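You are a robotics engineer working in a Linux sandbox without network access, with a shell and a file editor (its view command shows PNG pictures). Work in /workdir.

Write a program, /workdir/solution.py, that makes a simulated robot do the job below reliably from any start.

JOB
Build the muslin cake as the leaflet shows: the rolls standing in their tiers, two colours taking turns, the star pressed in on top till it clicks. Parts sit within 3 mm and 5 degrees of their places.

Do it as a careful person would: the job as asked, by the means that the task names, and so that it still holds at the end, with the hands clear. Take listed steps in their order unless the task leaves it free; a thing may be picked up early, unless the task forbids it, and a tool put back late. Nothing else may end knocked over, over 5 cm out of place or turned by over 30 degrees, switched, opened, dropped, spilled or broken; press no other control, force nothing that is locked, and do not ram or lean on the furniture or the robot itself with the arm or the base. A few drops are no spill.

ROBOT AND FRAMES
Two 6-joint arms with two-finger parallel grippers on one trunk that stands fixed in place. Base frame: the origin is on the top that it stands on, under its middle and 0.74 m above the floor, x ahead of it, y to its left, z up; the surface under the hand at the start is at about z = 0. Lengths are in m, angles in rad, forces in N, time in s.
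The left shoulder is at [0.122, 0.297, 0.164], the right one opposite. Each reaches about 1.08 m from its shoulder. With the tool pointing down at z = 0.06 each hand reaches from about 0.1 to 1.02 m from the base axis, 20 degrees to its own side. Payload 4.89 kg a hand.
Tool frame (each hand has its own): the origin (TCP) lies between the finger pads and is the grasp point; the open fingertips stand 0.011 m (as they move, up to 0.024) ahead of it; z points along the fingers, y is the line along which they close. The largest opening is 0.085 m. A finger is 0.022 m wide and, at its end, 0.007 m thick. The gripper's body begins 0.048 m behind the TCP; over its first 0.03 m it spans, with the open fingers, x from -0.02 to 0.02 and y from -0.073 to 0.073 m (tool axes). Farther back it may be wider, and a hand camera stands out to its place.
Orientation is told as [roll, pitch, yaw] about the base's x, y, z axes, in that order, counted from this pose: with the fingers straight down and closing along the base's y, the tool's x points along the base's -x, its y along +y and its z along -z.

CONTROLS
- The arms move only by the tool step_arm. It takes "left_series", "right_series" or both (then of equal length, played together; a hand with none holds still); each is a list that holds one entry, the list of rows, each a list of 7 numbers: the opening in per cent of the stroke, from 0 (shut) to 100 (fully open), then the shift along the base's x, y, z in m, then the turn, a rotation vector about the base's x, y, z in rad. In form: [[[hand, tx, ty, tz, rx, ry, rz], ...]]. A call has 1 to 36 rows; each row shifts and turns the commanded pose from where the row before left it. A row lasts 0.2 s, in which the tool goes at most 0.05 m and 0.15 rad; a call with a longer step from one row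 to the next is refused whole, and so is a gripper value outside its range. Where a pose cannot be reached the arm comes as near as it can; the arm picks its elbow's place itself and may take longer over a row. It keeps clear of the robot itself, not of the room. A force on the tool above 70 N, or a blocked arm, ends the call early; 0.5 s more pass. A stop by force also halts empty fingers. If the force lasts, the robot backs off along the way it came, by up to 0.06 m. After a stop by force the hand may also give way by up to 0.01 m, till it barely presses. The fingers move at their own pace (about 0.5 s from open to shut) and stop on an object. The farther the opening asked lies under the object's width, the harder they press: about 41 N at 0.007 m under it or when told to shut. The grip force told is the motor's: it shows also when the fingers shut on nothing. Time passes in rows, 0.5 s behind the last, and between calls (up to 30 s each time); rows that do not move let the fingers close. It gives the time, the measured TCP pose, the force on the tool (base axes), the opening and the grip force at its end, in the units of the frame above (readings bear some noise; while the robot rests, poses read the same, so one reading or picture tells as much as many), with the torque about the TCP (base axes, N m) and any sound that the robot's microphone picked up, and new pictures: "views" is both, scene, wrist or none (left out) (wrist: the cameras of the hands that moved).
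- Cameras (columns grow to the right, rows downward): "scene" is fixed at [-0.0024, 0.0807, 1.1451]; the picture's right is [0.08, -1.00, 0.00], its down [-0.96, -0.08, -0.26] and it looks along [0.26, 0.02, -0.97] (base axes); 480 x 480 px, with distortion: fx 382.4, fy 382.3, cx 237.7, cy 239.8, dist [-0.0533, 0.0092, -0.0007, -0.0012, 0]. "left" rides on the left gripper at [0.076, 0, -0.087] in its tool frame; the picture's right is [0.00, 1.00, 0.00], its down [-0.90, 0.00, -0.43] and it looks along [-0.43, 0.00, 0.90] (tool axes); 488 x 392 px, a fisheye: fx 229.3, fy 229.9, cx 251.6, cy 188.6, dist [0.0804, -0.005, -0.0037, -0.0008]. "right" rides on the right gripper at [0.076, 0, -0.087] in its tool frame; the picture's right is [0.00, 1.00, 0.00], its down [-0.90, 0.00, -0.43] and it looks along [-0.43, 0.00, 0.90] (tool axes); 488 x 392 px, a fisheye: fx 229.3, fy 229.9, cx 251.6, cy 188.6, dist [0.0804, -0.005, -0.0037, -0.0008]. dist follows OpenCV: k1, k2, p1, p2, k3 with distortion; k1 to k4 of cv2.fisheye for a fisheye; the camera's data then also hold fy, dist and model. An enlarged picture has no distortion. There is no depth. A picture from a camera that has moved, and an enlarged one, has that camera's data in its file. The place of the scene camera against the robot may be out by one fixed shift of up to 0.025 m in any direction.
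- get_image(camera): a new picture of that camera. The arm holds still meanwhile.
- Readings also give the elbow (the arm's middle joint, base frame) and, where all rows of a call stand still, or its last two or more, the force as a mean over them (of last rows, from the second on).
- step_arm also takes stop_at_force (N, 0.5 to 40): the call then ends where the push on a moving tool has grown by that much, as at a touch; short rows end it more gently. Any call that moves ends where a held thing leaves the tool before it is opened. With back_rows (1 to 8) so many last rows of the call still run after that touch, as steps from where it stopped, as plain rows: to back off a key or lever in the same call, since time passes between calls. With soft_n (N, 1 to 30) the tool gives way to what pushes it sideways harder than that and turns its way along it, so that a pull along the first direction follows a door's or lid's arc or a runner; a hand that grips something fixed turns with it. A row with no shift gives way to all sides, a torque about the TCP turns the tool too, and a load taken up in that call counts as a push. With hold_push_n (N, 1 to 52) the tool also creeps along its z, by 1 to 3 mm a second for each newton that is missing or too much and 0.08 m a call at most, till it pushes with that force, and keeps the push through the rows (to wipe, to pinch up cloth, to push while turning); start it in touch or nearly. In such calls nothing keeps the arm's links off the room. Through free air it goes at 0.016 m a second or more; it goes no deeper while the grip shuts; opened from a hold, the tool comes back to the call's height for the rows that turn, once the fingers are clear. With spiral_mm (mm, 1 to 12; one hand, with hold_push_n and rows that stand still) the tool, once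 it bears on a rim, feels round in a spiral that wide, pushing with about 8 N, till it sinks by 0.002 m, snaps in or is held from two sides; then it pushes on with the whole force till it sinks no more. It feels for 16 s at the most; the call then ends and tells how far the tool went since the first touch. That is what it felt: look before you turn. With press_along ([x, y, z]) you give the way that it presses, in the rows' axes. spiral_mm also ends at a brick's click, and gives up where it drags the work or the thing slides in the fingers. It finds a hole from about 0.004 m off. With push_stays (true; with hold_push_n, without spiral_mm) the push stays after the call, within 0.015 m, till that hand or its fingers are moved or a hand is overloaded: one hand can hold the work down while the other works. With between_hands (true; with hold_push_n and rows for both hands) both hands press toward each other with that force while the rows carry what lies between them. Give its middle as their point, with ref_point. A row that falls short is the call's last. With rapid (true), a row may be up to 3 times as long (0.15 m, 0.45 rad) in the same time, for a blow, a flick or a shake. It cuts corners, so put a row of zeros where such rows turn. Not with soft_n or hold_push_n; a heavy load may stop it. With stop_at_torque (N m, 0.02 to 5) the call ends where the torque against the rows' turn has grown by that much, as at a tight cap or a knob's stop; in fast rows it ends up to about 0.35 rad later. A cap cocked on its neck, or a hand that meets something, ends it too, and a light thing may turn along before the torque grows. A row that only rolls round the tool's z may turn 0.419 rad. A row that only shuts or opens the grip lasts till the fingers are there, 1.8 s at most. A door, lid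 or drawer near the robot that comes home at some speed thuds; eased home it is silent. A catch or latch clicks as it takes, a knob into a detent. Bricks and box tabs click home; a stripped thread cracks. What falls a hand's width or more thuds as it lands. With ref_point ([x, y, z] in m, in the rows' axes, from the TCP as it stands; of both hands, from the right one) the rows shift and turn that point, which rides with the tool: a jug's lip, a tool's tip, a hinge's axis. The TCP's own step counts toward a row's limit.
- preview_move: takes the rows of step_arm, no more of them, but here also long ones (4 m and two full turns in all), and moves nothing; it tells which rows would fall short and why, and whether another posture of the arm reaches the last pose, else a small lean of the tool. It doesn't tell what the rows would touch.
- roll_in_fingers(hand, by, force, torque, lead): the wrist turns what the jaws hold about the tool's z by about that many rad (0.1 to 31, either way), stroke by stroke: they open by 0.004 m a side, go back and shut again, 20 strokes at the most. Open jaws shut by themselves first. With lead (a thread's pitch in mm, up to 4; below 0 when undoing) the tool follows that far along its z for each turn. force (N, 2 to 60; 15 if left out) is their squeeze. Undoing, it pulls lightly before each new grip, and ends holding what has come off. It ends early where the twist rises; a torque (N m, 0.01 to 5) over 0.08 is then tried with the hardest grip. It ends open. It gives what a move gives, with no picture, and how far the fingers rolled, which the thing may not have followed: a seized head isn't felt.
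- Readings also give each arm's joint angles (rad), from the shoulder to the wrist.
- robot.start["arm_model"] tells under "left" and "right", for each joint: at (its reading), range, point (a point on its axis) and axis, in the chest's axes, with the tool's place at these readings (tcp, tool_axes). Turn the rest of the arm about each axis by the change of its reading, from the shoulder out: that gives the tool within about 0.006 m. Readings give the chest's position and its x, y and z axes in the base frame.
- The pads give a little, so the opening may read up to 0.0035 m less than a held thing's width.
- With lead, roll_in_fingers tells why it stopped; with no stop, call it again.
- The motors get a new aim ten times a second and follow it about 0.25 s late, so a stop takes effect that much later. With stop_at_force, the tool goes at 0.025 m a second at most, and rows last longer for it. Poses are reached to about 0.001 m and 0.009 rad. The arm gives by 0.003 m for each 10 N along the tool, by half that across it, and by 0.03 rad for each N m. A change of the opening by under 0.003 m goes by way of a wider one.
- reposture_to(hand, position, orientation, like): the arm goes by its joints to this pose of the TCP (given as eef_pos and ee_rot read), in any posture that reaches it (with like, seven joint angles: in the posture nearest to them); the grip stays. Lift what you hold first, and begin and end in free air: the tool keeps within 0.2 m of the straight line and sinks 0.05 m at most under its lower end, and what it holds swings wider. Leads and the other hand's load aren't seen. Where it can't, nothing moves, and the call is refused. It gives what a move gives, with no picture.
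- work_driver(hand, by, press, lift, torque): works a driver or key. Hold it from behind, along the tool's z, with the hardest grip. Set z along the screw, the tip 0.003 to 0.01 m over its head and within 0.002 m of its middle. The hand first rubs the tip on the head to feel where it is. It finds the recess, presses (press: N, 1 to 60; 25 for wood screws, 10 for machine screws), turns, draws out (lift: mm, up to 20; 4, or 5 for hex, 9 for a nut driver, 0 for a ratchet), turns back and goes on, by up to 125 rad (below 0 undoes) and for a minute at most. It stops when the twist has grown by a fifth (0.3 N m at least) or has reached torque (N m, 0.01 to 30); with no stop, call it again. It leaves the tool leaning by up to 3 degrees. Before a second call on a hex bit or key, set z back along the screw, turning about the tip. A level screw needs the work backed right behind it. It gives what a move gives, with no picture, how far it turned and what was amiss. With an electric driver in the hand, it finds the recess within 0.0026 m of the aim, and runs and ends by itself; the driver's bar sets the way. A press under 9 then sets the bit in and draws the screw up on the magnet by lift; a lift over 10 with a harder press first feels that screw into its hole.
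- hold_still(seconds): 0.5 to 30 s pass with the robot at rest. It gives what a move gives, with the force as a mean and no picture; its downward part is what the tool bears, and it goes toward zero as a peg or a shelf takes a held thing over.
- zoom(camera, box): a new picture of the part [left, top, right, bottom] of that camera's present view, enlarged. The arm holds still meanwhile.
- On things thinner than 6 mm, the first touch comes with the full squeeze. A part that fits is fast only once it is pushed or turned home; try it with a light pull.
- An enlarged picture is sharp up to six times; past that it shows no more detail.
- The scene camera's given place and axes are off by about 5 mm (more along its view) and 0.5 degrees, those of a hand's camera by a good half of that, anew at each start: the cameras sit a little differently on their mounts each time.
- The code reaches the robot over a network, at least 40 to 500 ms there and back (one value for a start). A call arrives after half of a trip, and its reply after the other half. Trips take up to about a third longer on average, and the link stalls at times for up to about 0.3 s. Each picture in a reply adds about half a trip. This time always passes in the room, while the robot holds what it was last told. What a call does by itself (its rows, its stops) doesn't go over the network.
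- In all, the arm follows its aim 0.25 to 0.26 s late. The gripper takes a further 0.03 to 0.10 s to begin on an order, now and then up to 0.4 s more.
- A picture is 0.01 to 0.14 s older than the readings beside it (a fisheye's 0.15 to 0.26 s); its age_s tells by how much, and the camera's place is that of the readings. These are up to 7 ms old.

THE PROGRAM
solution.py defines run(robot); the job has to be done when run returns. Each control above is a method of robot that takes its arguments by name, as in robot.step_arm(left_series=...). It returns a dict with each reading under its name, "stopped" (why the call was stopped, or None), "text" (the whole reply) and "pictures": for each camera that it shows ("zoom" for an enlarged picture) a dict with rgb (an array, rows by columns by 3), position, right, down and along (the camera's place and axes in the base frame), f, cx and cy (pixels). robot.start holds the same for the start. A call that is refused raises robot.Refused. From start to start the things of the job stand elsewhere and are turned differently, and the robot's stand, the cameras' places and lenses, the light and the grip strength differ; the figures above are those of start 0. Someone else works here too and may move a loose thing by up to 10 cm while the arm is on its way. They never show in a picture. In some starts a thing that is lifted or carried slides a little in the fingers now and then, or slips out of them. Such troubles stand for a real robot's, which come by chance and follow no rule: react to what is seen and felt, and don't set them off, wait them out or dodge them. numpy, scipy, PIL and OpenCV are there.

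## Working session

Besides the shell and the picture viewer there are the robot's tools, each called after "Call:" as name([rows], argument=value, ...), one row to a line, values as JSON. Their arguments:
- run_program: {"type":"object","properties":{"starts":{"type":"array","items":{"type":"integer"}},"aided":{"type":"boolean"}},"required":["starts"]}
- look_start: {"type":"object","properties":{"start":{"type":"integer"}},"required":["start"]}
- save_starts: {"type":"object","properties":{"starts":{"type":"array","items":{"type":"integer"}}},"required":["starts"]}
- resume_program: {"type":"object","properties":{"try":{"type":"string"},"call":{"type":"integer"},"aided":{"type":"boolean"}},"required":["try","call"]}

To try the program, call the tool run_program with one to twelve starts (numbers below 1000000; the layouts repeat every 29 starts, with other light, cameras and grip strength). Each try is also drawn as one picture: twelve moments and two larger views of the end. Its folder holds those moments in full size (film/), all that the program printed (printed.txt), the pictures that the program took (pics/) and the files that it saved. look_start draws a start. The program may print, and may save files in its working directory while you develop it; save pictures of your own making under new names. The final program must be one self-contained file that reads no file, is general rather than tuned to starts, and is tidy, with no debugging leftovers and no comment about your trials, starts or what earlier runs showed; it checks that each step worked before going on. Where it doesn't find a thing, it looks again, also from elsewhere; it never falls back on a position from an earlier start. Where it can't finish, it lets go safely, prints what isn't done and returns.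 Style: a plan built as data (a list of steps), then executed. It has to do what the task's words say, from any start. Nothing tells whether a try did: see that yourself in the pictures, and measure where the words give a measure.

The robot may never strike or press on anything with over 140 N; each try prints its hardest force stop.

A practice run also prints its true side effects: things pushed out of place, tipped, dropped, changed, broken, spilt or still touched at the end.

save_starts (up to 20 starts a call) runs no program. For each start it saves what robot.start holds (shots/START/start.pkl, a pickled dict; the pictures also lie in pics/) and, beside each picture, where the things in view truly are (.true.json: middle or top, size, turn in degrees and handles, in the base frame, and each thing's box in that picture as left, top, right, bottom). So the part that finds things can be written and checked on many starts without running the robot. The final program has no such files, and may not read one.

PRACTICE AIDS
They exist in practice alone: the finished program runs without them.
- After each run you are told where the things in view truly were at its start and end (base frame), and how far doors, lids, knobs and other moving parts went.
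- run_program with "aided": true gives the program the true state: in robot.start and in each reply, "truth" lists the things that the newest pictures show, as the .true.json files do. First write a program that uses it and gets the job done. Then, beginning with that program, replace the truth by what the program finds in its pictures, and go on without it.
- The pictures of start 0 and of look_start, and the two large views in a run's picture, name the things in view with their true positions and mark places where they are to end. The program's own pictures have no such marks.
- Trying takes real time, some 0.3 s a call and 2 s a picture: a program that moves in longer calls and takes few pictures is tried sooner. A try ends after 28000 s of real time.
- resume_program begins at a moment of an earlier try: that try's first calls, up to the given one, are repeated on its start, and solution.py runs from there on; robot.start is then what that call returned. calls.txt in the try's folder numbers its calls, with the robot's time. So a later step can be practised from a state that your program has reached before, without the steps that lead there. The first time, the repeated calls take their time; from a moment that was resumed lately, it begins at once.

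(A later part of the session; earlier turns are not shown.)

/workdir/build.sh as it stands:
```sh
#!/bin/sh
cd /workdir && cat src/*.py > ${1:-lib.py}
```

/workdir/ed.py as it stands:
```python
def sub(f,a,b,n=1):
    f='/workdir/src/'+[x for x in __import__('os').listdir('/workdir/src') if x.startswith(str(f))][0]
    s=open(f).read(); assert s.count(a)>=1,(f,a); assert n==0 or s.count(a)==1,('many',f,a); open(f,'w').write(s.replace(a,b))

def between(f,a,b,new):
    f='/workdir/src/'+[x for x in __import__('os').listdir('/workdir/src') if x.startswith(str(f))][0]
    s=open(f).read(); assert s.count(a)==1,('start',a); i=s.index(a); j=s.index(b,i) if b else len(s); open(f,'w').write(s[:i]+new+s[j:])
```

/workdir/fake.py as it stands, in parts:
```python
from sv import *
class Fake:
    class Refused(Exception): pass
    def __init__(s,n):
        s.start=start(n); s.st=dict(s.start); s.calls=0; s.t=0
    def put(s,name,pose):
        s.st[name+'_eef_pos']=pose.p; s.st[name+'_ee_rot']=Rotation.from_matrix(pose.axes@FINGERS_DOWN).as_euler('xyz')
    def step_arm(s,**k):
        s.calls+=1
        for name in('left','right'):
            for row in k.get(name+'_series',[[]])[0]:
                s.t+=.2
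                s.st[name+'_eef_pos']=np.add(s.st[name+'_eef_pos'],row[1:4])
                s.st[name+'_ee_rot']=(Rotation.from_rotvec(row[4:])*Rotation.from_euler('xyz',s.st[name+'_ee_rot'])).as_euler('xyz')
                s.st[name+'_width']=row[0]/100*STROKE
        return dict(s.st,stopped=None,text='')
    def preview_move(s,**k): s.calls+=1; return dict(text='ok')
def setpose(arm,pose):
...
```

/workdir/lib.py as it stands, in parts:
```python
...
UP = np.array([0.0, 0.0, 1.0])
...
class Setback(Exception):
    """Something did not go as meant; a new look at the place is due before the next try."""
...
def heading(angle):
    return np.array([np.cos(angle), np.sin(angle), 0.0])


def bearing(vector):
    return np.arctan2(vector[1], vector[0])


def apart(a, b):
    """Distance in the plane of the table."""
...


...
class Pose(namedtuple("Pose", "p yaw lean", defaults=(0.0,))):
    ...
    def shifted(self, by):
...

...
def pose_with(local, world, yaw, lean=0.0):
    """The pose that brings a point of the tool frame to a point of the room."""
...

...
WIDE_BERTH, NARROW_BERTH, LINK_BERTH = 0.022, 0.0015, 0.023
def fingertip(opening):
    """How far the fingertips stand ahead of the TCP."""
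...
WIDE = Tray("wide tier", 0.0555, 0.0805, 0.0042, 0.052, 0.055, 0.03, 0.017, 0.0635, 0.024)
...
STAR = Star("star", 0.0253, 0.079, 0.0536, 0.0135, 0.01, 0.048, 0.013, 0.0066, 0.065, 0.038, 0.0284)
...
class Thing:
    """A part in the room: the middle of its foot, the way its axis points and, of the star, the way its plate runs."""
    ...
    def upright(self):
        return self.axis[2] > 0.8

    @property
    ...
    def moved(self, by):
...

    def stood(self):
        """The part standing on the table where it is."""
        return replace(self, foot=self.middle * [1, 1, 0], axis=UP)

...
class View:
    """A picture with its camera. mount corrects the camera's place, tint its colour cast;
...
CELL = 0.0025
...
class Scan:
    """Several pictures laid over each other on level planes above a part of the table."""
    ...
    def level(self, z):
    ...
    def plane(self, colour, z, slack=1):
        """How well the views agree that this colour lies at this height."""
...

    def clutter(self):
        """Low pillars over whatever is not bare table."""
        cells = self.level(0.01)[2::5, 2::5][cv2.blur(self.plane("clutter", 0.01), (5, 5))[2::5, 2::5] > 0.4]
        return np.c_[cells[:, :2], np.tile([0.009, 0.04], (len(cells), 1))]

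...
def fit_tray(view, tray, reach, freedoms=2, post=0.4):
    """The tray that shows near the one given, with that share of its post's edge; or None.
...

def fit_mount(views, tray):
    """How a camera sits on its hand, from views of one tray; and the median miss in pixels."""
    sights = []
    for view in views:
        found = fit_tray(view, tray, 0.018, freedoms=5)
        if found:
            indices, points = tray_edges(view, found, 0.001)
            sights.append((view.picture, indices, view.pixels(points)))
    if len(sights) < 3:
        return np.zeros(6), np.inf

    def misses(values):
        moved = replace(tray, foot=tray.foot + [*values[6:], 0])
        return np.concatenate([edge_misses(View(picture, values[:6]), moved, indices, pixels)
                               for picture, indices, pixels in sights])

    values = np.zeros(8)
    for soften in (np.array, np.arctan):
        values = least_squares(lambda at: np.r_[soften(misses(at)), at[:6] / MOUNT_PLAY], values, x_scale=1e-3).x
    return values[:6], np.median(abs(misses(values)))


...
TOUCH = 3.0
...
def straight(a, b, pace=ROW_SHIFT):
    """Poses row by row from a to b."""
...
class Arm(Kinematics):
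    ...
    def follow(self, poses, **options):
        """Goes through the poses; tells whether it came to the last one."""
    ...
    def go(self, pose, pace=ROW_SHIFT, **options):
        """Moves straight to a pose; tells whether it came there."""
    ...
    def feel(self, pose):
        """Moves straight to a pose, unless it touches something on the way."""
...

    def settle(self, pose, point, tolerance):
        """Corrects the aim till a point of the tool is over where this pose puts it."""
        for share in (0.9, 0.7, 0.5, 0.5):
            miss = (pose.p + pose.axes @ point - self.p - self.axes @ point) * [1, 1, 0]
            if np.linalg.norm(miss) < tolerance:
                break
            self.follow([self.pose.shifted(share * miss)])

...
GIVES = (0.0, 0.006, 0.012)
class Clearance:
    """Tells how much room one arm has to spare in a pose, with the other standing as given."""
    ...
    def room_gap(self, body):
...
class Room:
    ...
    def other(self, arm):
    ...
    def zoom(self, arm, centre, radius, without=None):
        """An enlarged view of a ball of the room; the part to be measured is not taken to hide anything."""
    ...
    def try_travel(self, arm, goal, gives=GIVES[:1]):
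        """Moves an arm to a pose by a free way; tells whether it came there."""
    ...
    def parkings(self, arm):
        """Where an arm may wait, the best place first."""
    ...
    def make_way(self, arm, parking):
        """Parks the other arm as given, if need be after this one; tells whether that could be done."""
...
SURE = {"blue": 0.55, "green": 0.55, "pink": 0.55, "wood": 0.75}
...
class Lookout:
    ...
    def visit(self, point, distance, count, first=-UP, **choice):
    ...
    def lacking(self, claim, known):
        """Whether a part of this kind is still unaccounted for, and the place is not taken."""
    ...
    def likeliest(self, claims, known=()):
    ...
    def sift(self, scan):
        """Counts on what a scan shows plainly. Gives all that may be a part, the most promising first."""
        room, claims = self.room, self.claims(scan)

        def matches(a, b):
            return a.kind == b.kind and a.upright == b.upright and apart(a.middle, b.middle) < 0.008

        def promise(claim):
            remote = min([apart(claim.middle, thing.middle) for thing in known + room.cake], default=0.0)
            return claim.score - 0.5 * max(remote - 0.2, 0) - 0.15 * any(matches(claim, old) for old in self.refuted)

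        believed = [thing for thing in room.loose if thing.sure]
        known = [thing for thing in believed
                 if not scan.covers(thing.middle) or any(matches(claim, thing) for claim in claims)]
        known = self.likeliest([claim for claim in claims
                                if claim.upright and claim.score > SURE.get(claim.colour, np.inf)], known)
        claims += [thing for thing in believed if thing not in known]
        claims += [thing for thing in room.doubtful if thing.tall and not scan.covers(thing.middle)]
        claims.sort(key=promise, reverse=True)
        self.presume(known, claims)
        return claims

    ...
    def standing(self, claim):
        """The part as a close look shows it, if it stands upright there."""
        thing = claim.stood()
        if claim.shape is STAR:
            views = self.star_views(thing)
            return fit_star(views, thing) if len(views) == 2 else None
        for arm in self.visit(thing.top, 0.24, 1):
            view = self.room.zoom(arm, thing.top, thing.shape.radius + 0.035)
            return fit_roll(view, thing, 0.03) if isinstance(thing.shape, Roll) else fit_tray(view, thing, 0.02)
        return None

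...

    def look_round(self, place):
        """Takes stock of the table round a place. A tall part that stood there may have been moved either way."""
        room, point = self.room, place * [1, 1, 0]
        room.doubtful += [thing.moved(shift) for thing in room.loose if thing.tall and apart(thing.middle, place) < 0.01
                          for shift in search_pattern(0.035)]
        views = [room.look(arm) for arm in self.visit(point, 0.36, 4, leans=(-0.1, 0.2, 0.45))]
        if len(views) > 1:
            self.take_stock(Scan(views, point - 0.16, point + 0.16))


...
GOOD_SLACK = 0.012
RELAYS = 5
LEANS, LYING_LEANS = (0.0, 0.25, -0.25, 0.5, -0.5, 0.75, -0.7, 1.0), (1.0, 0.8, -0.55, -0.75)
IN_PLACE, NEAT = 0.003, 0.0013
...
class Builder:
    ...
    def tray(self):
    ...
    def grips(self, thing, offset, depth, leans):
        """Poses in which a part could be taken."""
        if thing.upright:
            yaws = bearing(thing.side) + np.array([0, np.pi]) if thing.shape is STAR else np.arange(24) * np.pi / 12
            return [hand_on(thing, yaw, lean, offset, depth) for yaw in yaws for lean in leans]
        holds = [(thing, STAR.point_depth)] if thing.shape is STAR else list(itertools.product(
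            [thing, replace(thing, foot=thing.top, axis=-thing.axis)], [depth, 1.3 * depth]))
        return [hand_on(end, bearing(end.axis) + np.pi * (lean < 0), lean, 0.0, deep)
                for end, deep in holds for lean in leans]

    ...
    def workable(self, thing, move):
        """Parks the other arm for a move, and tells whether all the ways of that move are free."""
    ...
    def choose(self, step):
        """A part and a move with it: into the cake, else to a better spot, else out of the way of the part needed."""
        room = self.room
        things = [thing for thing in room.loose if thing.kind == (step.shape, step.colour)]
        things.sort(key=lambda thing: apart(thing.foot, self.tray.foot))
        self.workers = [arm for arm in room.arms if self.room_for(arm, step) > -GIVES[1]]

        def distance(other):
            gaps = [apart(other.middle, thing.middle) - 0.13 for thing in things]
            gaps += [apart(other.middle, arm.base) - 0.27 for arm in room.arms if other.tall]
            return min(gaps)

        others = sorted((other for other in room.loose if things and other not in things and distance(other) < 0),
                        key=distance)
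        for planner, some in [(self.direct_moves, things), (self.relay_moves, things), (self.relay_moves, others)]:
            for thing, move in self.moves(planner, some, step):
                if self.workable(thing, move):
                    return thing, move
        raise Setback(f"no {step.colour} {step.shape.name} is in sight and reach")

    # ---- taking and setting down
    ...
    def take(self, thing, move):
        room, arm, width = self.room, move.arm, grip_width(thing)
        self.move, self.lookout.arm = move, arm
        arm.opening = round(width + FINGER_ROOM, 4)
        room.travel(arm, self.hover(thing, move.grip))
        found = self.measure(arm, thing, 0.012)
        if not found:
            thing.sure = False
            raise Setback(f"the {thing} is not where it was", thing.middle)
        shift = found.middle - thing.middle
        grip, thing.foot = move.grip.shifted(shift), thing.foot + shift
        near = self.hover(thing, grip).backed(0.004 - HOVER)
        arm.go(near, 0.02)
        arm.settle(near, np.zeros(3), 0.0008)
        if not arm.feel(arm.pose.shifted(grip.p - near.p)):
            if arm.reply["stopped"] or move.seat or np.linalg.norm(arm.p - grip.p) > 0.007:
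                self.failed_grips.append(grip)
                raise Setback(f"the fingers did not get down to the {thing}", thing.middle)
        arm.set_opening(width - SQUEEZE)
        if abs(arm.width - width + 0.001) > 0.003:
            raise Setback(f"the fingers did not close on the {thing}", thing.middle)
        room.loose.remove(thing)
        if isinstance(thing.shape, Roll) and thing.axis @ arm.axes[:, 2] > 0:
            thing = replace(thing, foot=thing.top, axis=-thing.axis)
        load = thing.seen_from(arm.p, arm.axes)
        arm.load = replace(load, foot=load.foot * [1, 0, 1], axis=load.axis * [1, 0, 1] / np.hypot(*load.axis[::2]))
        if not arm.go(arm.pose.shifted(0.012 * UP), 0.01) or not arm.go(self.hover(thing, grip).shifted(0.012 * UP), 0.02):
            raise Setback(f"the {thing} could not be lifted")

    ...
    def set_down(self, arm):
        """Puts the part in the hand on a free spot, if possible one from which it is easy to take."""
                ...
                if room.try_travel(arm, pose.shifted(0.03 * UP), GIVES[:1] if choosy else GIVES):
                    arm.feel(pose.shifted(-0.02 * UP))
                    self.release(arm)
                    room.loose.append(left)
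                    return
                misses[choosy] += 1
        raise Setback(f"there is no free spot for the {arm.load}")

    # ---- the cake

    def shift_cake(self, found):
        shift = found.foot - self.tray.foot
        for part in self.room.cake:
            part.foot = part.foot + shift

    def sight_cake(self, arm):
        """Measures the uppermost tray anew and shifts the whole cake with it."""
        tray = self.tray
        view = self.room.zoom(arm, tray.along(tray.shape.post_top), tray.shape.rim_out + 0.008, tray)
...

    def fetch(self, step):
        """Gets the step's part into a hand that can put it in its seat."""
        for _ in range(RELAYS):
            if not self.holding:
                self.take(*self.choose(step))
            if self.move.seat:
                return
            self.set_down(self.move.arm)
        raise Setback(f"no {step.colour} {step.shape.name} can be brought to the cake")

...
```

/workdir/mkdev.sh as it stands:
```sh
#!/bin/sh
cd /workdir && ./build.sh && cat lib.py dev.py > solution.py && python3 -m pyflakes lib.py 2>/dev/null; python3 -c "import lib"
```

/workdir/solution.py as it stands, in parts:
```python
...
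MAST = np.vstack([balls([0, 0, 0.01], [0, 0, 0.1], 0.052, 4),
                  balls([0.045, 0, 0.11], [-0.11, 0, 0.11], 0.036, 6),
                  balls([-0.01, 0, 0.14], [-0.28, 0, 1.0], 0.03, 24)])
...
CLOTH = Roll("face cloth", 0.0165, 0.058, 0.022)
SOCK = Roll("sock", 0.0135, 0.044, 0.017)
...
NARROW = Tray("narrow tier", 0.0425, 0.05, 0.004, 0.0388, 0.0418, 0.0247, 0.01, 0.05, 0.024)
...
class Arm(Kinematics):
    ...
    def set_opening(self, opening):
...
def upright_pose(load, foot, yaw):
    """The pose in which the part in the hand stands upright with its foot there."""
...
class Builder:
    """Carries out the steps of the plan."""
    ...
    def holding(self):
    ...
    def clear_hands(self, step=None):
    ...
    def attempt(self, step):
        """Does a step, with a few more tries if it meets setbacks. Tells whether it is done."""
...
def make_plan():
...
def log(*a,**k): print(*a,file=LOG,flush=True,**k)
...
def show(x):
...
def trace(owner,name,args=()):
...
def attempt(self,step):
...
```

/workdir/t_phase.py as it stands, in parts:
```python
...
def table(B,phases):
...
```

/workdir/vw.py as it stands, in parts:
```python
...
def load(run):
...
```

View /workdir/pics/a.png

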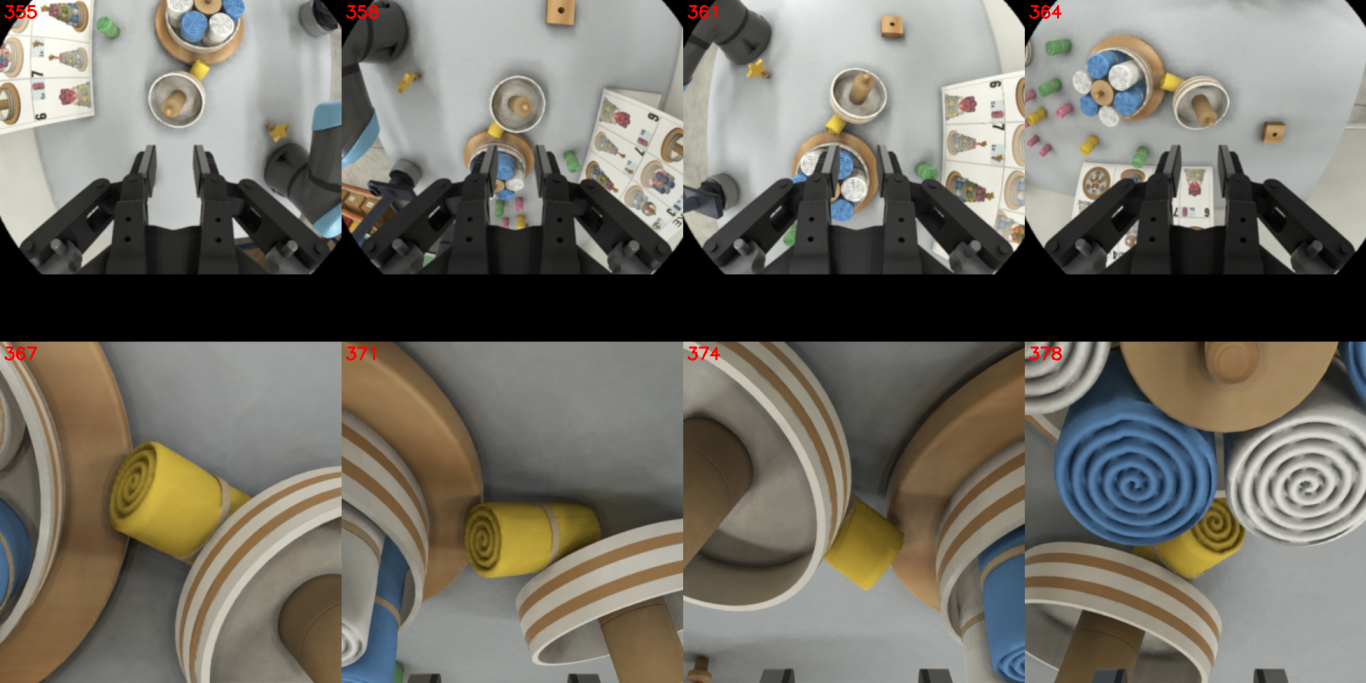

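```bash
cd /workdir && cp -r src src_029 && cat ed.py known.py | head -60 && python3 - <<'E'
from ed import sub, between
sub(15,'''        return self.axis[2] > 0.8
''','''        return self.axis[2] > 0.99
''')
sub(15,'''    def stood(self):
''','''    def propped(self, angle, tilt):
        """The part standing on the edge of its foot, tilted towards this bearing."""
        return replace(self, foot=self.stood().foot + self.shape.radius * np.sin(tilt) * UP,
                       axis=heading(angle) * np.sin(tilt) + UP * np.cos(tilt))

    def stood(self):
''')
sub(40,'''def fit_mount(views, tray):
''','''def fit_propped_tray(view, tray):
    """The tray that rests on something with one side, near the one given; or None."""
    fits = [fit_tray(view, tray.propped(angle, tilt), 0.022, freedoms=5)
            for angle in np.arange(10) * np.pi / 5 for tilt in (0.2, 0.35, 0.5)]
    return max(filter(None, fits), key=lambda fit: fit.score, default=None)


def fit_mount(views, tray):
''')
E
python3 - <<'E'
import sys; sys.path.insert(0,'/workdir')
import vw
D=vw.load('029_start61')
print([d['call'] for d in D if 460<d['call']<730 and d['pic'].get('model')!='fisheye'])
E
grep -n "wide tier" runs/029_start61/printed.txt | head
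```

```text
def sub(f,a,b,n=1):
    f='/workdir/src/'+[x for x in __import__('os').listdir('/workdir/src') if x.startswith(str(f))][0]
    s=open(f).read(); assert s.count(a)>=1,(f,a); assert n==0 or s.count(a)==1,('many',f,a); open(f,'w').write(s.replace(a,b))

def between(f,a,b,new):
    f='/workdir/src/'+[x for x in __import__('os').listdir('/workdir/src') if x.startswith(str(f))][0]
    s=open(f).read(); assert s.count(a)==1,('start',a); i=s.index(a); j=s.index(b,i) if b else len(s); open(f,'w').write(s[:i]+new+s[j:])
# known.py RUN -> python source that presets what the survey of that run found
import sys,re,numpy as np,vw
def src(run):
    D=vw.load(run); m={d['arm']:(d['mount'].tolist(),np.array(d['tint'],float).tolist()) for d in D}
    t=open(f'/workdir/runs/{run}/log.txt').read()
    for n,g in zip(('left','right'),[g for g,e in re.findall(r'fit_mount.*-> \((\[.*?\]), ([0-9.inf]+)',t) if float(e)<.8]): m[n]=((np.array(eval(g))/1e3).tolist(),m[n][1])
    t=t[t.index('== find'):]; t=t[t.index('\nloose'):]; t=t[:t.index('\n==')] if '\n==' in t else t
    L=[(n,eval(p)) for n,p in re.findall(r'<([a-z ]+) (\[.*?\]) ax',t)]
    lf=[[float(x) for x in g.split(',')] for g in re.findall(r'array\(\[(.*?)\]\)',t)]
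    return repr((m,L,lf))
PRE='''
def preset(B,data):
    m,L,lf=data; R=B.room
    for a in R.arms: a.mount,a.tint=map(np.array,m[a.name])
    for n,p in L:
        shape,colour=[(s,c) for s,c,_ in KIT if n in (s.name,c+' '+s.name)][0]
        (R.cake if shape is BOARD else R.loose).append(Thing(shape,colour,np.array(p)/1000,UP,1.,sure=True))
    R.leaflets=[np.array(x) for x in lf]; R.wall=max(x[0] for x in lf)+.19
def near(R,x,y): return min(R.loose,key=lambda t:apart(t.foot,(x,y)))
'''
[463, 467, 484, 487, 490, 493, 497, 500, 503, 506, 566, 569, 574, 577, 580, 583, 586, 590, 594, 611, 614, 617, 620, 624, 627, 630, 633, 690, 693, 696, 699, 702, 705, 708, 712, 716]
1:put the wide tier on the peg: the wide tier slipped out of the fingers
2:put the wide tier on the peg: the wide tier is not where it was
3:put the wide tier on the peg: the wide tier is not where it was
4:put the wide tier on the peg: the wide tier is not where it was
5:put the wide tier on the peg: the wide tier is not where it was
6:put the wide tier on the peg: the wide tier is not where it was
7:Not done: put the wide tier on the peg; stand face cloth 1 (yellow) in the wide tier; stand face cloth 2 (green) in the wide tier; stand face cloth 3 (yellow) in the wide tier; stand face cloth 4 (green) in the wide tier; stand face cloth 5 (yellow) in the wide tier; stand face cloth 6 (green) in the wide tier; put the narrow tier on the peg; stand sock 1 (pink) in the narrow tier; stand sock 2 (pink) in the narrow tier; stand sock 3 (pink) in the narrow tier; stand sock 4 (pink) in the narrow tier; stand sock 5 (pink) in the narrow tier; press the star in; take the hands clear
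```

```bash
cd /workdir && ./build.sh && cat > t_prop.py <<'E'
import vw,time
from lib import *
D={d['call']:d for d in vw.load('029_start61')}
for c in (467,594,716):
    d=D[c]; v=View(d['pic'],d['mount'],d['tint'],d['robot'])
    t0=time.time(); f=fit_propped_tray(v,Thing(WIDE,'wood',np.array([.372,.241,0]),UP))
    print(c,f and (np.round(f.foot*1e3,1),np.round(f.middle*1e3,1),np.round(np.degrees(np.arccos(f.axis[2])),1),np.round(np.degrees(bearing(f.axis))),round(f.score,2)),round(time.time()-t0,1))
E
python3 t_prop.py
```

```text
467 (array([367.4, 233.5,  20.6]), array([376.8, 244.6,  58.1]), np.float64(21.2), np.float64(50.0), np.float64(0.92)) 6.1
594 (array([367.4, 233.5,  20.3]), array([376.9, 244.4,  57.9]), np.float64(21.1), np.float64(49.0), np.float64(0.86)) 5.4
716 (array([368. , 233.9,  20.7]), array([377.4, 244.8,  58.3]), np.float64(21.0), np.float64(49.0), np.float64(0.86)) 4.8
```

```bash
cd /workdir && python3 - <<'E'
from ed import sub, between
between(40,'def fit_propped_tray','def fit_mount','''def fit_loose_tray(view, tray):
    """The tray that stands near the one given, or else rests there on something with one side; or None."""
    fits = [fit_tray(view, tray, 0.02)]
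    if not fits[0] or fits[0].score < 0.7:
        propped = [fit_tray(view, tray.propped(angle, tilt), 0.022, freedoms=5)
                   for angle in np.arange(10) * np.pi / 5 for tilt in (0.2, 0.35, 0.5)]
        fits += [fit for fit in propped if fit and fit.score > 0.7 and not fit.upright]
    return max(filter(None, fits), key=lambda fit: fit.score, default=None)


''')
sub(70,'else fit_tray(view, thing, 0.02)','else fit_loose_tray(view, thing)')
sub(70,'''        def promise(claim):
            remote = min([apart(claim.middle, thing.middle) for thing in known + room.cake], default=0.0)
            return claim.score - 0.5 * max(remote - 0.2, 0) - 0.15 * any(matches(claim, old) for old in self.refuted)
''','''        def refuted(claim):
            return any(matches(claim, old) for old in self.refuted)

        def promise(claim):
            remote = min([apart(claim.middle, thing.middle) for thing in known + room.cake], default=0.0)
            return claim.score - 0.5 * max(remote - 0.2, 0) - 0.15 * refuted(claim)
''')
sub(70,'''        known = self.likeliest([claim for claim in claims
                                if claim.upright and claim.score > SURE.get(claim.colour, np.inf)], known)
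''','''        known = self.likeliest([claim for claim in claims if claim.upright and not refuted(claim)
                                and claim.score > SURE.get(claim.colour, np.inf)], known)
''')
sub(70,'''    def look_round(self, place):
''','''    def stray(self, kind):
        """A missing part that shows by its colour alone, as one does that fell against something; or None."""
        room = self.room
        claims = [claim for claim in self.refuted if claim.kind == kind and not claim.upright
                  and self.lacking(claim, room.loose)]
        for claim in sorted(claims, key=lambda claim: apart(claim.middle, room.cake[0].foot) - claim.score)[:3]:
            self.refuted.remove(claim)
            views = [room.zoom(arm, claim.middle, 0.07) for arm in self.visit(claim.middle, 0.25, 3)]
            middle = Scan(views, claim.middle - 0.04, claim.middle + 0.04).lump(claim.colour) if views else None
            if middle is not None:
                return claim.moved((middle - claim.middle) * [1, 1, 0])
        return None

    def look_round(self, place):
''')
sub(30,'''    def clutter(self):
''','''    def lump(self, colour):
        """The middle of the body of this colour that all views agree on; or None."""
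        points = np.vstack([self.level(z)[self.plane(colour, z) > 0.6] for z in (0.01, 0.02, 0.03)])
        return points.mean(0) if len(points) * CELL ** 2 > 0.0003 else None

    def clutter(self):
''')
# builder
sub(80,'''        holds = [(thing, STAR.point_depth)] if thing.shape is STAR else list(itertools.product(
            [thing, replace(thing, foot=thing.top, axis=-thing.axis)], [depth, 1.3 * depth]))
''','''        holds = [(thing, STAR.point_depth if thing.shape is STAR else depth)]
        if isinstance(thing.shape, Roll):
            holds = itertools.product([thing, replace(thing, foot=thing.top, axis=-thing.axis)], [depth, 1.3 * depth])
''')
sub(80,'''                if self.workable(thing, move):
                    return thing, move
        raise Setback(f"no {step.colour} {step.shape.name} is in sight and reach")
''','''                if self.workable(thing, move):
                    return thing, move
        return None
''')
sub(80,'''            thing.sure = False
            raise Setback(f"the {thing} is not where it was", thing.middle)
''','''            thing.sure = False
            self.lookout.refuted.append(thing)
            self.failed_grips.append(move.grip)
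            raise Setback(f"the {thing} is not where it was", thing.middle)
''')
sub(80,'''    # ---- the cake

''','''    def draws(self, thing):
        """Ways to draw a lying part into the open: merit, arm, parking, the fingertips' pose on it and their shift."""
        room, start = self.room, thing.middle * [1, 1, 0] + 0.012 * UP
        angles = bearing(thing.axis) + np.arange(0, 12, 1 if thing.shape is STAR else 6) * np.pi / 6
        for arm, angle in itertools.product(room.arms, angles):
            parking, shift = room.parkings(room.other(arm))[0], DRAW * heading(angle)
            clearance = Clearance(room, arm, parking, thing)
            gaps = [clearance.room_gap(np.array([[*(start + share * shift), 0.0]])) for share in (0, 0.5, 1)]
            for yaw, lean in itertools.product(np.arange(12) * np.pi / 6, LEANS) if gaps[1] >= gaps[0] else ():
                pose = pose_with([0, 0, fingertip(0.0)], start, yaw, lean)
                slack = min(clearance(each, 0.0, NARROW_BERTH) for each in (pose.shifted(0.01 * UP), pose.shifted(shift)))
                if slack > 0:
                    yield min(slack, 0.01) + 0.3 * min(gaps[2], 0.08) - 0.005 * abs(lean), arm, parking, pose, shift

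    def draw_out(self, thing):
        """Presses the shut fingertips on a part that cannot be taken as it lies, and draws it along the table."""
        room = self.room
        room.clutter = room.clutter[[apart(cell, thing.middle) > 0.04 for cell in room.clutter]]
        for _, arm, parking, pose, shift in sorted(self.draws(thing), key=lambda draw: -draw[0])[:30:3]:
            arm.opening = 0.0
            if room.make_way(arm, parking) and room.try_travel(arm, pose.shifted(0.075 * UP), GIVES):
                if not arm.feel(pose.shifted(-0.008 * UP)):
                    arm.drag(shift)
                arm.go(arm.pose.shifted(0.06 * UP), 0.02)
                thing.sure = False
                return self.lookout.look_round(thing.middle + shift / 2)
        raise Setback(f"the {thing} lies out of reach")

    # ---- the cake

''')
sub(80,'''            if not self.holding:
                self.take(*self.choose(step))
            if self.move.seat:
                return
            self.set_down(self.move.arm)
''','''            if not self.holding:
                self.take(*(self.choose(step) or self.unearth(step)))
            if self.move.seat:
                return
            self.set_down(self.move.arm)
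''')
sub(80,'''    def fetch(self, step):
''','''    def unearth(self, step):
        """The last resort if no part can be chosen: a fallen one is drawn into the open and chosen then."""
        kind = step.shape, step.colour
        fallen = [thing for thing in self.room.loose if thing.kind == kind and not thing.upright]
        thing = fallen[0] if fallen else self.lookout.stray(kind)
        if thing and not isinstance(thing.shape, Tray):
            self.draw_out(thing)
        choice = thing and self.choose(step)
        if not choice:
            raise Setback(f"no {step.colour} {step.shape.name} is in sight and reach")
        return choice

    def fetch(self, step):
''')
sub(80,'''RELAYS = 5
''','''RELAYS, DRAW = 5, 0.06
''')
sub(50,'''    def settle(self, pose, point, tolerance):
''','''    def drag(self, by):
        """Moves by so much while pressing lightly on what lies under the fingertips."""
        self.follow(straight(self.pose, self.pose.shifted(by), 0.003), hold_push_n=TOUCH, press_along=[0, 0, -1])
        self.aim_p, self.aim_axes = self.p, self.axes

    def settle(self, pose, point, tolerance):
''')
E
./build.sh; python3 -c "import lib"; cat x2.py | head -40; grep -n "choose" sim.py t_*.py | head
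```

```text
KEYS={3: [0.331, 0.34, 0.338], 5: [0.56, 0.041, 0.282], 10: [0.637, 0.342, 0.29]}
def run(robot):
    plan=make_plan(); B=Builder(robot,plan); R=B.room
    key=min(KEYS,key=lambda k:np.linalg.norm(np.subtract(KEYS[k],robot.start['left_eef_pos'])))
    preset(B,DATA[key]); a=R.arms[0]
    if key==3:
        for o in (1.6,1.8,-1.0,1.6): R.try_travel(a,a.station(o,.3 if o!=1.6 else .42,.33 if o!=1.6 else .42))
    else:
        take=B.take; done=[]
        def dropping(thing,move):
            take(thing,move)
            if thing.shape is STAR and not done:
                done.append(1); arm=move.arm; arm.go(arm.pose.shifted(.05*UP)); o=arm.opening; lost=arm.held; arm.load=None
                arm.set_opening(.04); arm.set_opening(o); raise Setback('dropped on purpose',lost.foot)
        B.take=dropping
    B.clear_hands()
    for s in plan:
        if s.shape in (WIDE,NARROW,STAR): log('result',B.attempt(s))
    B.clear_hands()
t_bias.py:7:        if 'choose' in l: k=0
t_guard.py:8:    try: th,m=B.choose(step); o.append('%s %s lean %.2f merit %.1f d%.1f'%(th is t,m.arm.name,m.grip.lean,m.merit*1e3,apart(m.grip.p,th.middle)*1e3))
t_prof.py:13:for n in('choose','set_down','gather','turn_pattern'): timed(n)
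```

```bash
cd /workdir && cat > x5.py <<'E'

# ---- practice only: drops in awkward places
import random
OTHERS=[]
_choose=Builder.choose
def choose2(self,step):
    hid=[t for t in self.room.loose if t.kind==(step.shape,step.colour) and t.upright and any(apart(t.foot,o)<.005 for o in OTHERS)]
    for t in hid: t.colour='x'
    try: return _choose(self,step)
    finally:
        for t in hid: t.colour=step.colour
Builder.choose=choose2
for n in ('stray',): trace(Lookout,n)
trace(Builder,'draw_out',(1,)); trace(globals(),'fit_loose_tray',(1,))
def drop(B,where,rng):
    R=B.room; arm=B.holding[0]; load=arm.load
    OTHERS[:]=[t.foot for t in R.loose if t.kind==load.kind]
    for _ in range(200):
        h=heading(rng.uniform(0,7))
        if where=='board': spot=R.cake[0].foot+h*(.096+rng.uniform(-.004,.012)+(.03 if isinstance(load.shape,Tray) else 0)); z=.06
        elif where=='roll':
            t=rng.choice([t for t in R.loose if isinstance(t.shape,Roll)]); spot=t.middle*[1,1,0]+h*(t.shape.radius+.5*load.shape.radius); z=.09
        else:
            c=[c for c in R.clutter if apart(c,R.cake[0].foot)<.7 and .1<c[0]<R.wall-.2 and all(apart(c,a.base)>.2 for a in R.arms) and apart(c,MAST[0])>.15 and c[1]>-.3]
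            if not c: where='roll'; continue
            spot=rng.choice(c)[:3]*[1,1,0]; z=.07
        pose=upright_pose(load,spot+(z+rng.uniform(0,.05))*UP,rng.uniform(0,7))
        if Clearance(R,arm)(pose,arm.opening+.02,.005)>0 and R.try_travel(arm,pose): break
    lost=arm.held; o=arm.opening; arm.load=None; arm.set_opening(o+.02); arm.set_opening(o)
    log('!! DROPPED',where,show(lost)); raise Setback(f'dropped on {where}',lost.foot)
def _run(robot):
    plan=make_plan(); B=Builder(robot,plan); rng=random.Random(int(1e4*robot.start['left_eef_pos'][0])+SEED)
    for s in plan[:4]: B.attempt(s)
    first=lambda shape:[s for s in plan if s.shape is shape][0]
    for shape,wheres in PLAN:
        step=first(shape); ok=True
        for where in wheres:
            todo=[where]
            def act(B,step):
                B.fetch(step)
                if todo: drop(B,todo.pop(),rng)
            ok=B.attempt(step._replace(action=act,words=f'{shape.name} {where}')); log('RESULT',shape.name,where,ok); print('RESULT',shape.name,where,ok)
            if not ok: break
        if ok and not isinstance(shape,Roll): ok=B.attempt(step)
        elif ok: B.set_down(B.holding[0])
        OTHERS[:]=[]
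        if not ok and isinstance(shape,Tray): break
    B.clear_hands()
SEED=0
PLAN=[(WIDE,['roll']),(CLOTH,['board','roll']),(NARROW,['roll']),(SOCK,['board']),(STAR,['stand','stand','board','stand'])]
E
./mkdev.sh && cat x5.py >> solution.py && python3 -c "import solution"
```

```text
(no output)
```

Call:
run_program(starts=[64,69,73,61,71,59])

```text
start 64: the program ran to its end; ended at 943 s after 578 calls; force stops 0; side effects: none; picture: runs/030_start64/film.png
truly, at the start (base frame, m): cake board middle [0.326, 0.097, 0.059], turned -97.0 degrees; rolled muslin middle [0.511, 0.053, 0.038], turned 168.0 degrees; rolled muslin middle [0.471, 0.548, 0.038], turned -49.0 degrees; rolled muslin middle [0.51, 0.224, 0.038], turned -165.0 degrees; rolled muslin middle [0.145, 0.246, 0.038], turned -34.0 degrees; rolled muslin middle [0.269, 0.389, 0.038], turned -9.0 degrees; rolled muslin middle [0.593, 0.394, 0.038], turned 68.0 degrees; wide cake tier middle [0.346, 0.283, 0.04], turned -81.0 degrees; rolled face cloth middle [0.159, 0.076, 0.029], turned 18.0 degrees; rolled face cloth middle [0.496, -0.185, 0.029], turned -69.0 degrees; rolled face cloth middle [0.415, -0.156, 0.029], turned 9.0 degrees; rolled face cloth middle [0.104, -0.073, 0.029], turned 78.0 degrees; rolled face cloth middle [0.31, -0.083, 0.029], turned -88.0 degrees; rolled face cloth middle [0.348, -0.333, 0.029], turned -50.0 degrees; narrow cake tier middle [0.522, -0.336, 0.025], turned 51.0 degrees; rolled sock middle [0.43, -0.231, 0.022], turned 157.0 degrees
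truly, at the end (base frame, m): cake board middle [0.326, 0.097, 0.059], turned -97.0 degrees; rolled muslin middle [0.511, 0.053, 0.038], turned 168.0 degrees; rolled muslin middle [0.471, 0.548, 0.038], turned -49.0 degrees; rolled muslin middle [0.51, 0.224, 0.038], turned -165.0 degrees; rolled muslin middle [0.145, 0.246, 0.038], turned -34.0 degrees; rolled muslin middle [0.269, 0.389, 0.038], turned -9.0 degrees; rolled muslin middle [0.593, 0.394, 0.038], turned 68.0 degrees; wide cake tier middle [0.461, 0.625, 0.068], turned 180.0 degrees; rolled face cloth middle [0.159, 0.076, 0.029], turned 18.0 degrees; rolled face cloth middle [0.496, -0.185, 0.029], turned -69.0 degrees; rolled face cloth middle [0.415, -0.156, 0.029], turned 9.0 degrees; rolled face cloth middle [0.104, -0.073, 0.029], turned 78.0 degrees; rolled face cloth middle [0.31, -0.083, 0.029], turned -88.0 degrees; rolled face cloth middle [0.348, -0.333, 0.029], turned -50.0 degrees; narrow cake tier middle [0.522, -0.336, 0.025], turned 51.0 degrees; rolled sock middle [0.43, -0.231, 0.022], turned 157.0 degrees
wide tier roll: dropped on roll
wide tier roll: no wood wide tier is in sight and reach
wide tier roll: no wood wide tier is in sight and reach
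wide tier roll: no wood wide tier is in sight and reach
wide tier roll: no wood wide tier is in sight and reach
wide tier roll: no wood wide tier is in sight and reach
RESULT wide tier roll False

start 69: the program ran to its end; ended at 943 s after 536 calls; force stops 0; side effects: none; picture: runs/030_start69/film.png
truly, at the start (base frame, m): cake board middle [0.32, 0.02, 0.059], turned -90.0 degrees; rolled muslin middle [0.465, -0.02, 0.038], turned 162.0 degrees; rolled muslin middle [0.107, 0.044, 0.038], turned 96.0 degrees; rolled muslin middle [0.535, 0.332, 0.038], turned -66.0 degrees; rolled muslin middle [0.243, 0.174, 0.038], turned -110.0 degrees; rolled muslin middle [0.356, 0.388, 0.038], turned 75.0 degrees; rolled muslin middle [0.468, 0.15, 0.038], turned -117.0 degrees; wide cake tier middle [0.36, 0.223, 0.04], turned 85.0 degrees; rolled face cloth middle [0.086, -0.133, 0.029], turned 54.0 degrees; rolled face cloth middle [0.215, -0.158, 0.029], turned 88.0 degrees; rolled face cloth middle [0.325, -0.324, 0.029], turned -27.0 degrees; rolled face cloth middle [0.18, -0.018, 0.029], turned 69.0 degrees; rolled face cloth middle [0.088, -0.237, 0.029], turned -173.0 degrees; rolled face cloth middle [0.269, -0.222, 0.029], turned -10.0 degrees; narrow cake tier middle [0.464, -0.138, 0.025], turned -89.0 degrees; rolled sock middle [0.404, -0.261, 0.022], turned 166.0 degrees
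truly, at the end (base frame, m): cake board middle [0.32, 0.02, 0.059], turned -90.0 degrees; rolled muslin middle [0.465, -0.02, 0.038], turned 162.0 degrees; rolled muslin middle [0.107, 0.044, 0.038], turned 96.0 degrees; rolled muslin middle [0.535, 0.332, 0.038], turned -66.0 degrees; rolled muslin middle [0.243, 0.174, 0.038], turned -110.0 degrees; rolled muslin middle [0.356, 0.388, 0.038], turned 75.0 degrees; rolled muslin middle [0.468, 0.15, 0.038], turned -117.0 degrees; wide cake tier middle [0.196, 0.112, 0.068], turned -32.0 degrees; rolled face cloth middle [0.086, -0.133, 0.029], turned 54.0 degrees; rolled face cloth middle [0.215, -0.158, 0.029], turned 88.0 degrees; rolled face cloth middle [0.325, -0.324, 0.029], turned -27.0 degrees; rolled face cloth middle [0.18, -0.018, 0.029], turned 69.0 degrees; rolled face cloth middle [0.088, -0.237, 0.029], turned -173.0 degrees; rolled face cloth middle [0.269, -0.222, 0.029], turned -10.0 degrees; narrow cake tier middle [0.464, -0.138, 0.025], turned -89.0 degrees; rolled sock middle [0.404, -0.261, 0.022], turned 166.0 degrees
wide tier roll: dropped on roll
wide tier roll: no wood wide tier is in sight and reach
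wide tier roll: no wood wide tier is in sight and reach
wide tier roll: no wood wide tier is in sight and reach
wide tier roll: no wood wide tier is in sight and reach
wide tier roll: no wood wide tier is in sight and reach
RESULT wide tier roll False

start 73: the program ran to its end; ended at 948 s after 568 calls; force stops 0; side effects: none; picture: runs/030_start73/film.png
truly, at the start (base frame, m): cake board middle [0.32, -0.03, 0.059], turned -90.0 degrees; rolled muslin middle [0.32, 0.36, 0.038], turned 132.0 degrees; rolled muslin middle [0.431, 0.156, 0.038], turned 149.0 degrees; rolled muslin middle [0.272, 0.274, 0.038], turned -143.0 degrees; rolled muslin middle [0.063, 0.211, 0.038], turned 33.0 degrees; rolled muslin middle [0.215, 0.17, 0.038], turned 137.0 degrees; rolled muslin middle [0.528, 0.404, 0.038], turned 179.0 degrees; wide cake tier middle [0.586, 0.258, 0.04], turned 2.0 degrees; rolled face cloth middle [0.123, -0.24, 0.029], turned 136.0 degrees; rolled face cloth middle [0.234, -0.363, 0.029], turned -99.0 degrees; rolled face cloth middle [0.392, -0.316, 0.029], turned 121.0 degrees; rolled face cloth middle [0.279, -0.166, 0.029], turned 18.0 degrees; rolled face cloth middle [0.176, -0.371, 0.029], turned 121.0 degrees; rolled face cloth middle [0.447, -0.245, 0.029], turned -175.0 degrees; narrow cake tier middle [0.485, -0.125, 0.025], turned -95.0 degrees; rolled sock middle [0.137, -0.155, 0.022], turned 9.0 degrees
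truly, at the end (base frame, m): cake board middle [0.32, -0.03, 0.059], turned -90.0 degrees; rolled muslin middle [0.32, 0.36, 0.038], turned 132.0 degrees; rolled muslin middle [0.431, 0.156, 0.038], turned 149.0 degrees; rolled muslin middle [0.272, 0.274, 0.038], turned -143.0 degrees; rolled muslin middle [0.063, 0.211, 0.038], turned 33.0 degrees; rolled muslin middle [0.215, 0.17, 0.038], turned 137.0 degrees; rolled muslin middle [0.528, 0.404, 0.038], turned 179.0 degrees; wide cake tier middle [0.516, 0.48, 0.068], turned -50.0 degrees; rolled face cloth middle [0.123, -0.24, 0.029], turned 136.0 degrees; rolled face cloth middle [0.234, -0.363, 0.029], turned -99.0 degrees; rolled face cloth middle [0.392, -0.316, 0.029], turned 121.0 degrees; rolled face cloth middle [0.279, -0.166, 0.029], turned 18.0 degrees; rolled face cloth middle [0.176, -0.371, 0.029], turned 121.0 degrees; rolled face cloth middle [0.447, -0.245, 0.029], turned -175.0 degrees; narrow cake tier middle [0.485, -0.125, 0.025], turned -95.0 degrees; rolled sock middle [0.137, -0.155, 0.022], turned 9.0 degrees
wide tier roll: dropped on roll
wide tier roll: no wood wide tier is in sight and reach
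wide tier roll: no wood wide tier is in sight and reach
wide tier roll: no wood wide tier is in sight and reach
wide tier roll: no wood wide tier is in sight and reach
wide tier roll: no wood wide tier is in sight and reach
RESULT wide tier roll False

start 61: the program ran to its end; ended at 2343 s after 1429 calls; force stops 0; side effects: none; picture: runs/030_start61/film.png
truly, at the start (base frame, m): cake board middle [0.32, 0.07, 0.059], turned -90.0 degrees; rolled muslin middle [0.279, 0.523, 0.038], turned -73.0 degrees; rolled muslin middle [0.285, 0.294, 0.038], turned -43.0 degrees; rolled muslin middle [0.161, 0.163, 0.038], turned -178.0 degrees; rolled muslin middle [0.309, 0.43, 0.038], turned 55.0 degrees; rolled muslin middle [0.482, 0.198, 0.038], turned -34.0 degrees; rolled muslin middle [0.204, 0.367, 0.038], turned -174.0 degrees; wide cake tier middle [0.414, 0.313, 0.04], turned 178.0 degrees; rolled face cloth middle [0.349, 0.218, 0.029], turned 94.0 degrees; rolled face cloth middle [0.31, -0.14, 0.029], turned -18.0 degrees; rolled face cloth middle [0.386, -0.245, 0.029], turned -154.0 degrees; rolled face cloth middle [0.515, 0.08, 0.029], turned -116.0 degrees; rolled face cloth middle [0.481, -0.069, 0.029], turned 51.0 degrees; rolled face cloth middle [0.22, -0.078, 0.029], turned 56.0 degrees; narrow cake tier middle [0.191, -0.25, 0.025], turned -116.0 degrees; rolled sock middle [0.405, -0.317, 0.022], turned 35.0 degrees
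truly, at the end (base frame, m): cake board middle [0.32, 0.07, 0.059], turned -90.0 degrees; rolled muslin middle [0.279, 0.523, 0.038], turned -73.0 degrees; rolled muslin middle [0.285, 0.294, 0.038], turned -43.0 degrees; rolled muslin middle [0.16, 0.164, 0.038], turned -178.0 degrees; rolled muslin middle [0.309, 0.43, 0.038], turned 55.0 degrees; rolled muslin middle [0.482, 0.198, 0.038], turned -34.0 degrees; rolled muslin middle [0.204, 0.367, 0.038], turned -174.0 degrees; wide cake tier middle [0.32, 0.07, 0.141], turned -37.0 degrees; rolled face cloth middle [0.205, 0.136, 0.026], turned -124.0 degrees; rolled face cloth middle [0.31, -0.14, 0.029], turned -18.0 degrees; rolled face cloth middle [0.386, -0.245, 0.029], turned -154.0 degrees; rolled face cloth middle [0.515, 0.08, 0.029], turned -116.0 degrees; rolled face cloth middle [0.481, -0.069, 0.029], turned 51.0 degrees; rolled face cloth middle [0.226, -0.076, 0.029], turned 55.0 degrees; narrow cake tier middle [0.566, -0.291, 0.045], turned -93.0 degrees; rolled sock middle [0.405, -0.317, 0.022], turned 35.0 degrees
wide tier roll: dropped on roll
wide tier roll: no wood wide tier is in sight and reach
wide tier roll: no wood wide tier is in sight and reach
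wide tier roll: the wide tier is not where it was
RESULT wide tier roll True
face cloth board: dropped on board
face cloth board: the yellow face cloth lies out of reach
face cloth board: the yellow face cloth lies out of reach
face cloth board: the yellow face cloth lies out of reach
face cloth board: the yellow face cloth lies out of reach
face cloth board: the yellow face cloth lies out of reach
RESULT face cloth board False
narrow tier roll: dropped on roll
narrow tier roll: the narrow tier is not where it was
narrow tier roll: the narrow tier is not where it was
narrow tier roll: no wood narrow tier is in sight and reach
narrow tier roll: no wood narrow tier is in sight and reach
narrow tier roll: no wood narrow tier is in sight and reach
RESULT narrow tier roll False

start 71: the program ran to its end; ended at 1017 s after 630 calls; force stops 0; side effects: none; picture: runs/030_start71/film.png
truly, at the start (base frame, m): cake board middle [0.256, 0.086, 0.059], turned 96.0 degrees; rolled muslin middle [0.191, 0.431, 0.038], turned 173.0 degrees; rolled muslin middle [0.284, 0.25, 0.038], turned 79.0 degrees; rolled muslin middle [0.21, 0.341, 0.038], turned 119.0 degrees; rolled muslin middle [0.404, 0.527, 0.038], turned 5.0 degrees; rolled muslin middle [0.186, 0.261, 0.038], turned -43.0 degrees; rolled muslin middle [0.55, 0.471, 0.038], turned -172.0 degrees; wide cake tier middle [0.436, 0.235, 0.04], turned -93.0 degrees; rolled face cloth middle [0.116, -0.2, 0.029], turned 179.0 degrees; rolled face cloth middle [0.207, -0.288, 0.029], turned 118.0 degrees; rolled face cloth middle [0.413, -0.143, 0.029], turned -98.0 degrees; rolled face cloth middle [0.526, -0.18, 0.029], turned -44.0 degrees; rolled face cloth middle [0.279, -0.12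, 0.029], turned -37.0 degrees; rolled face cloth middle [0.495, 0.134, 0.029], turned -46.0 degrees; narrow cake tier middle [0.457, -0.031, 0.025], turned 49.0 degrees; rolled sock middle [0.366, -0.218, 0.022], turned -73.0 degrees
truly, at the end (base frame, m): cake board middle [0.256, 0.086, 0.059], turned 96.0 degrees; rolled muslin middle [0.191, 0.431, 0.038], turned 173.0 degrees; rolled muslin middle [0.284, 0.25, 0.038], turned 79.0 degrees; rolled muslin middle [0.21, 0.341, 0.038], turned 119.0 degrees; rolled muslin middle [0.404, 0.527, 0.038], turned 5.0 degrees; rolled muslin middle [0.186, 0.261, 0.038], turned -43.0 degrees; rolled muslin middle [0.55, 0.471, 0.038], turned -172.0 degrees; wide cake tier middle [0.145, -0.142, 0.066], turned -172.0 degrees; rolled face cloth middle [0.116, -0.2, 0.029], turned 179.0 degrees; rolled face cloth middle [0.207, -0.288, 0.029], turned 118.0 degrees; rolled face cloth middle [0.413, -0.143, 0.029], turned -98.0 degrees; rolled face cloth middle [0.526, -0.18, 0.029], turned -44.0 degrees; rolled face cloth middle [0.279, -0.12, 0.029], turned -37.0 degrees; rolled face cloth middle [0.495, 0.134, 0.029], turned -46.0 degrees; narrow cake tier middle [0.457, -0.031, 0.025], turned 49.0 degrees; rolled sock middle [0.366, -0.218, 0.022], turned -73.0 degrees
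wide tier roll: dropped on roll
wide tier roll: no wood wide tier is in sight and reach
wide tier roll: no wood wide tier is in sight and reach
wide tier roll: no wood wide tier is in sight and reach
wide tier roll: no wood wide tier is in sight and reach
wide tier roll: no wood wide tier is in sight and reach
RESULT wide tier roll False

start 59: the program ran to its end; ended at 913 s after 579 calls; force stops 0; side effects: none; picture: runs/030_start59/film.png
truly, at the start (base frame, m): cake board middle [0.408, 0.482, 0.059], turned 177.0 degrees; rolled muslin middle [0.323, 0.671, 0.038], turned -68.0 degrees; rolled muslin middle [0.249, 0.636, 0.038], turned 76.0 degrees; rolled muslin middle [0.058, 0.599, 0.038], turned -120.0 degrees; rolled muslin middle [0.348, 0.777, 0.038], turned -74.0 degrees; rolled muslin middle [0.355, 0.916, 0.038], turned -20.0 degrees; rolled muslin middle [0.079, 0.814, 0.038], turned -106.0 degrees; wide cake tier middle [0.45, 0.723, 0.04], turned -91.0 degrees; rolled face cloth middle [0.344, 0.06, 0.029], turned 83.0 degrees; rolled face cloth middle [0.252, 0.152, 0.029], turned -59.0 degrees; rolled face cloth middle [0.157, 0.289, 0.029], turned 135.0 degrees; rolled face cloth middle [0.257, 0.515, 0.029], turned -15.0 degrees; rolled face cloth middle [0.148, 0.172, 0.029], turned 10.0 degrees; rolled face cloth middle [0.519, 0.142, 0.029], turned -142.0 degrees; narrow cake tier middle [0.432, 0.282, 0.025], turned -94.0 degrees; rolled sock middle [0.267, 0.007, 0.022], turned 162.0 degrees
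truly, at the end (base frame, m): cake board middle [0.408, 0.482, 0.059], turned 177.0 degrees; rolled muslin middle [0.323, 0.671, 0.038], turned -68.0 degrees; rolled muslin middle [0.249, 0.636, 0.038], turned 76.0 degrees; rolled muslin middle [0.058, 0.599, 0.038], turned -120.0 degrees; rolled muslin middle [0.348, 0.777, 0.038], turned -74.0 degrees; rolled muslin middle [0.355, 0.916, 0.038], turned -20.0 degrees; rolled muslin middle [0.079, 0.814, 0.038], turned -106.0 degrees; wide cake tier middle [0.275, 0.803, 0.068], turned -129.0 degrees; rolled face cloth middle [0.344, 0.06, 0.029], turned 83.0 degrees; rolled face cloth middle [0.252, 0.152, 0.029], turned -59.0 degrees; rolled face cloth middle [0.257, 0.515, 0.029], turned -15.0 degrees; rolled face cloth middle [0.148, 0.172, 0.029], turned 10.0 degrees; rolled face cloth middle [0.519, 0.142, 0.029], turned -142.0 degrees; narrow cake tier middle [0.432, 0.282, 0.025], turned -94.0 degrees; rolled sock middle [0.267, 0.007, 0.022], turned 162.0 degrees; rolled sock middle [0.215, 0.405, 0.022], turned -79.0 degrees
wide tier roll: dropped on roll
wide tier roll: no wood wide tier is in sight and reach
wide tier roll: no wood wide tier is in sight and reach
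wide tier roll: no wood wide tier is in sight and reach
wide tier roll: no wood wide tier is in sight and reach
wide tier roll: no wood wide tier is in sight and reach
RESULT wide tier roll False
```

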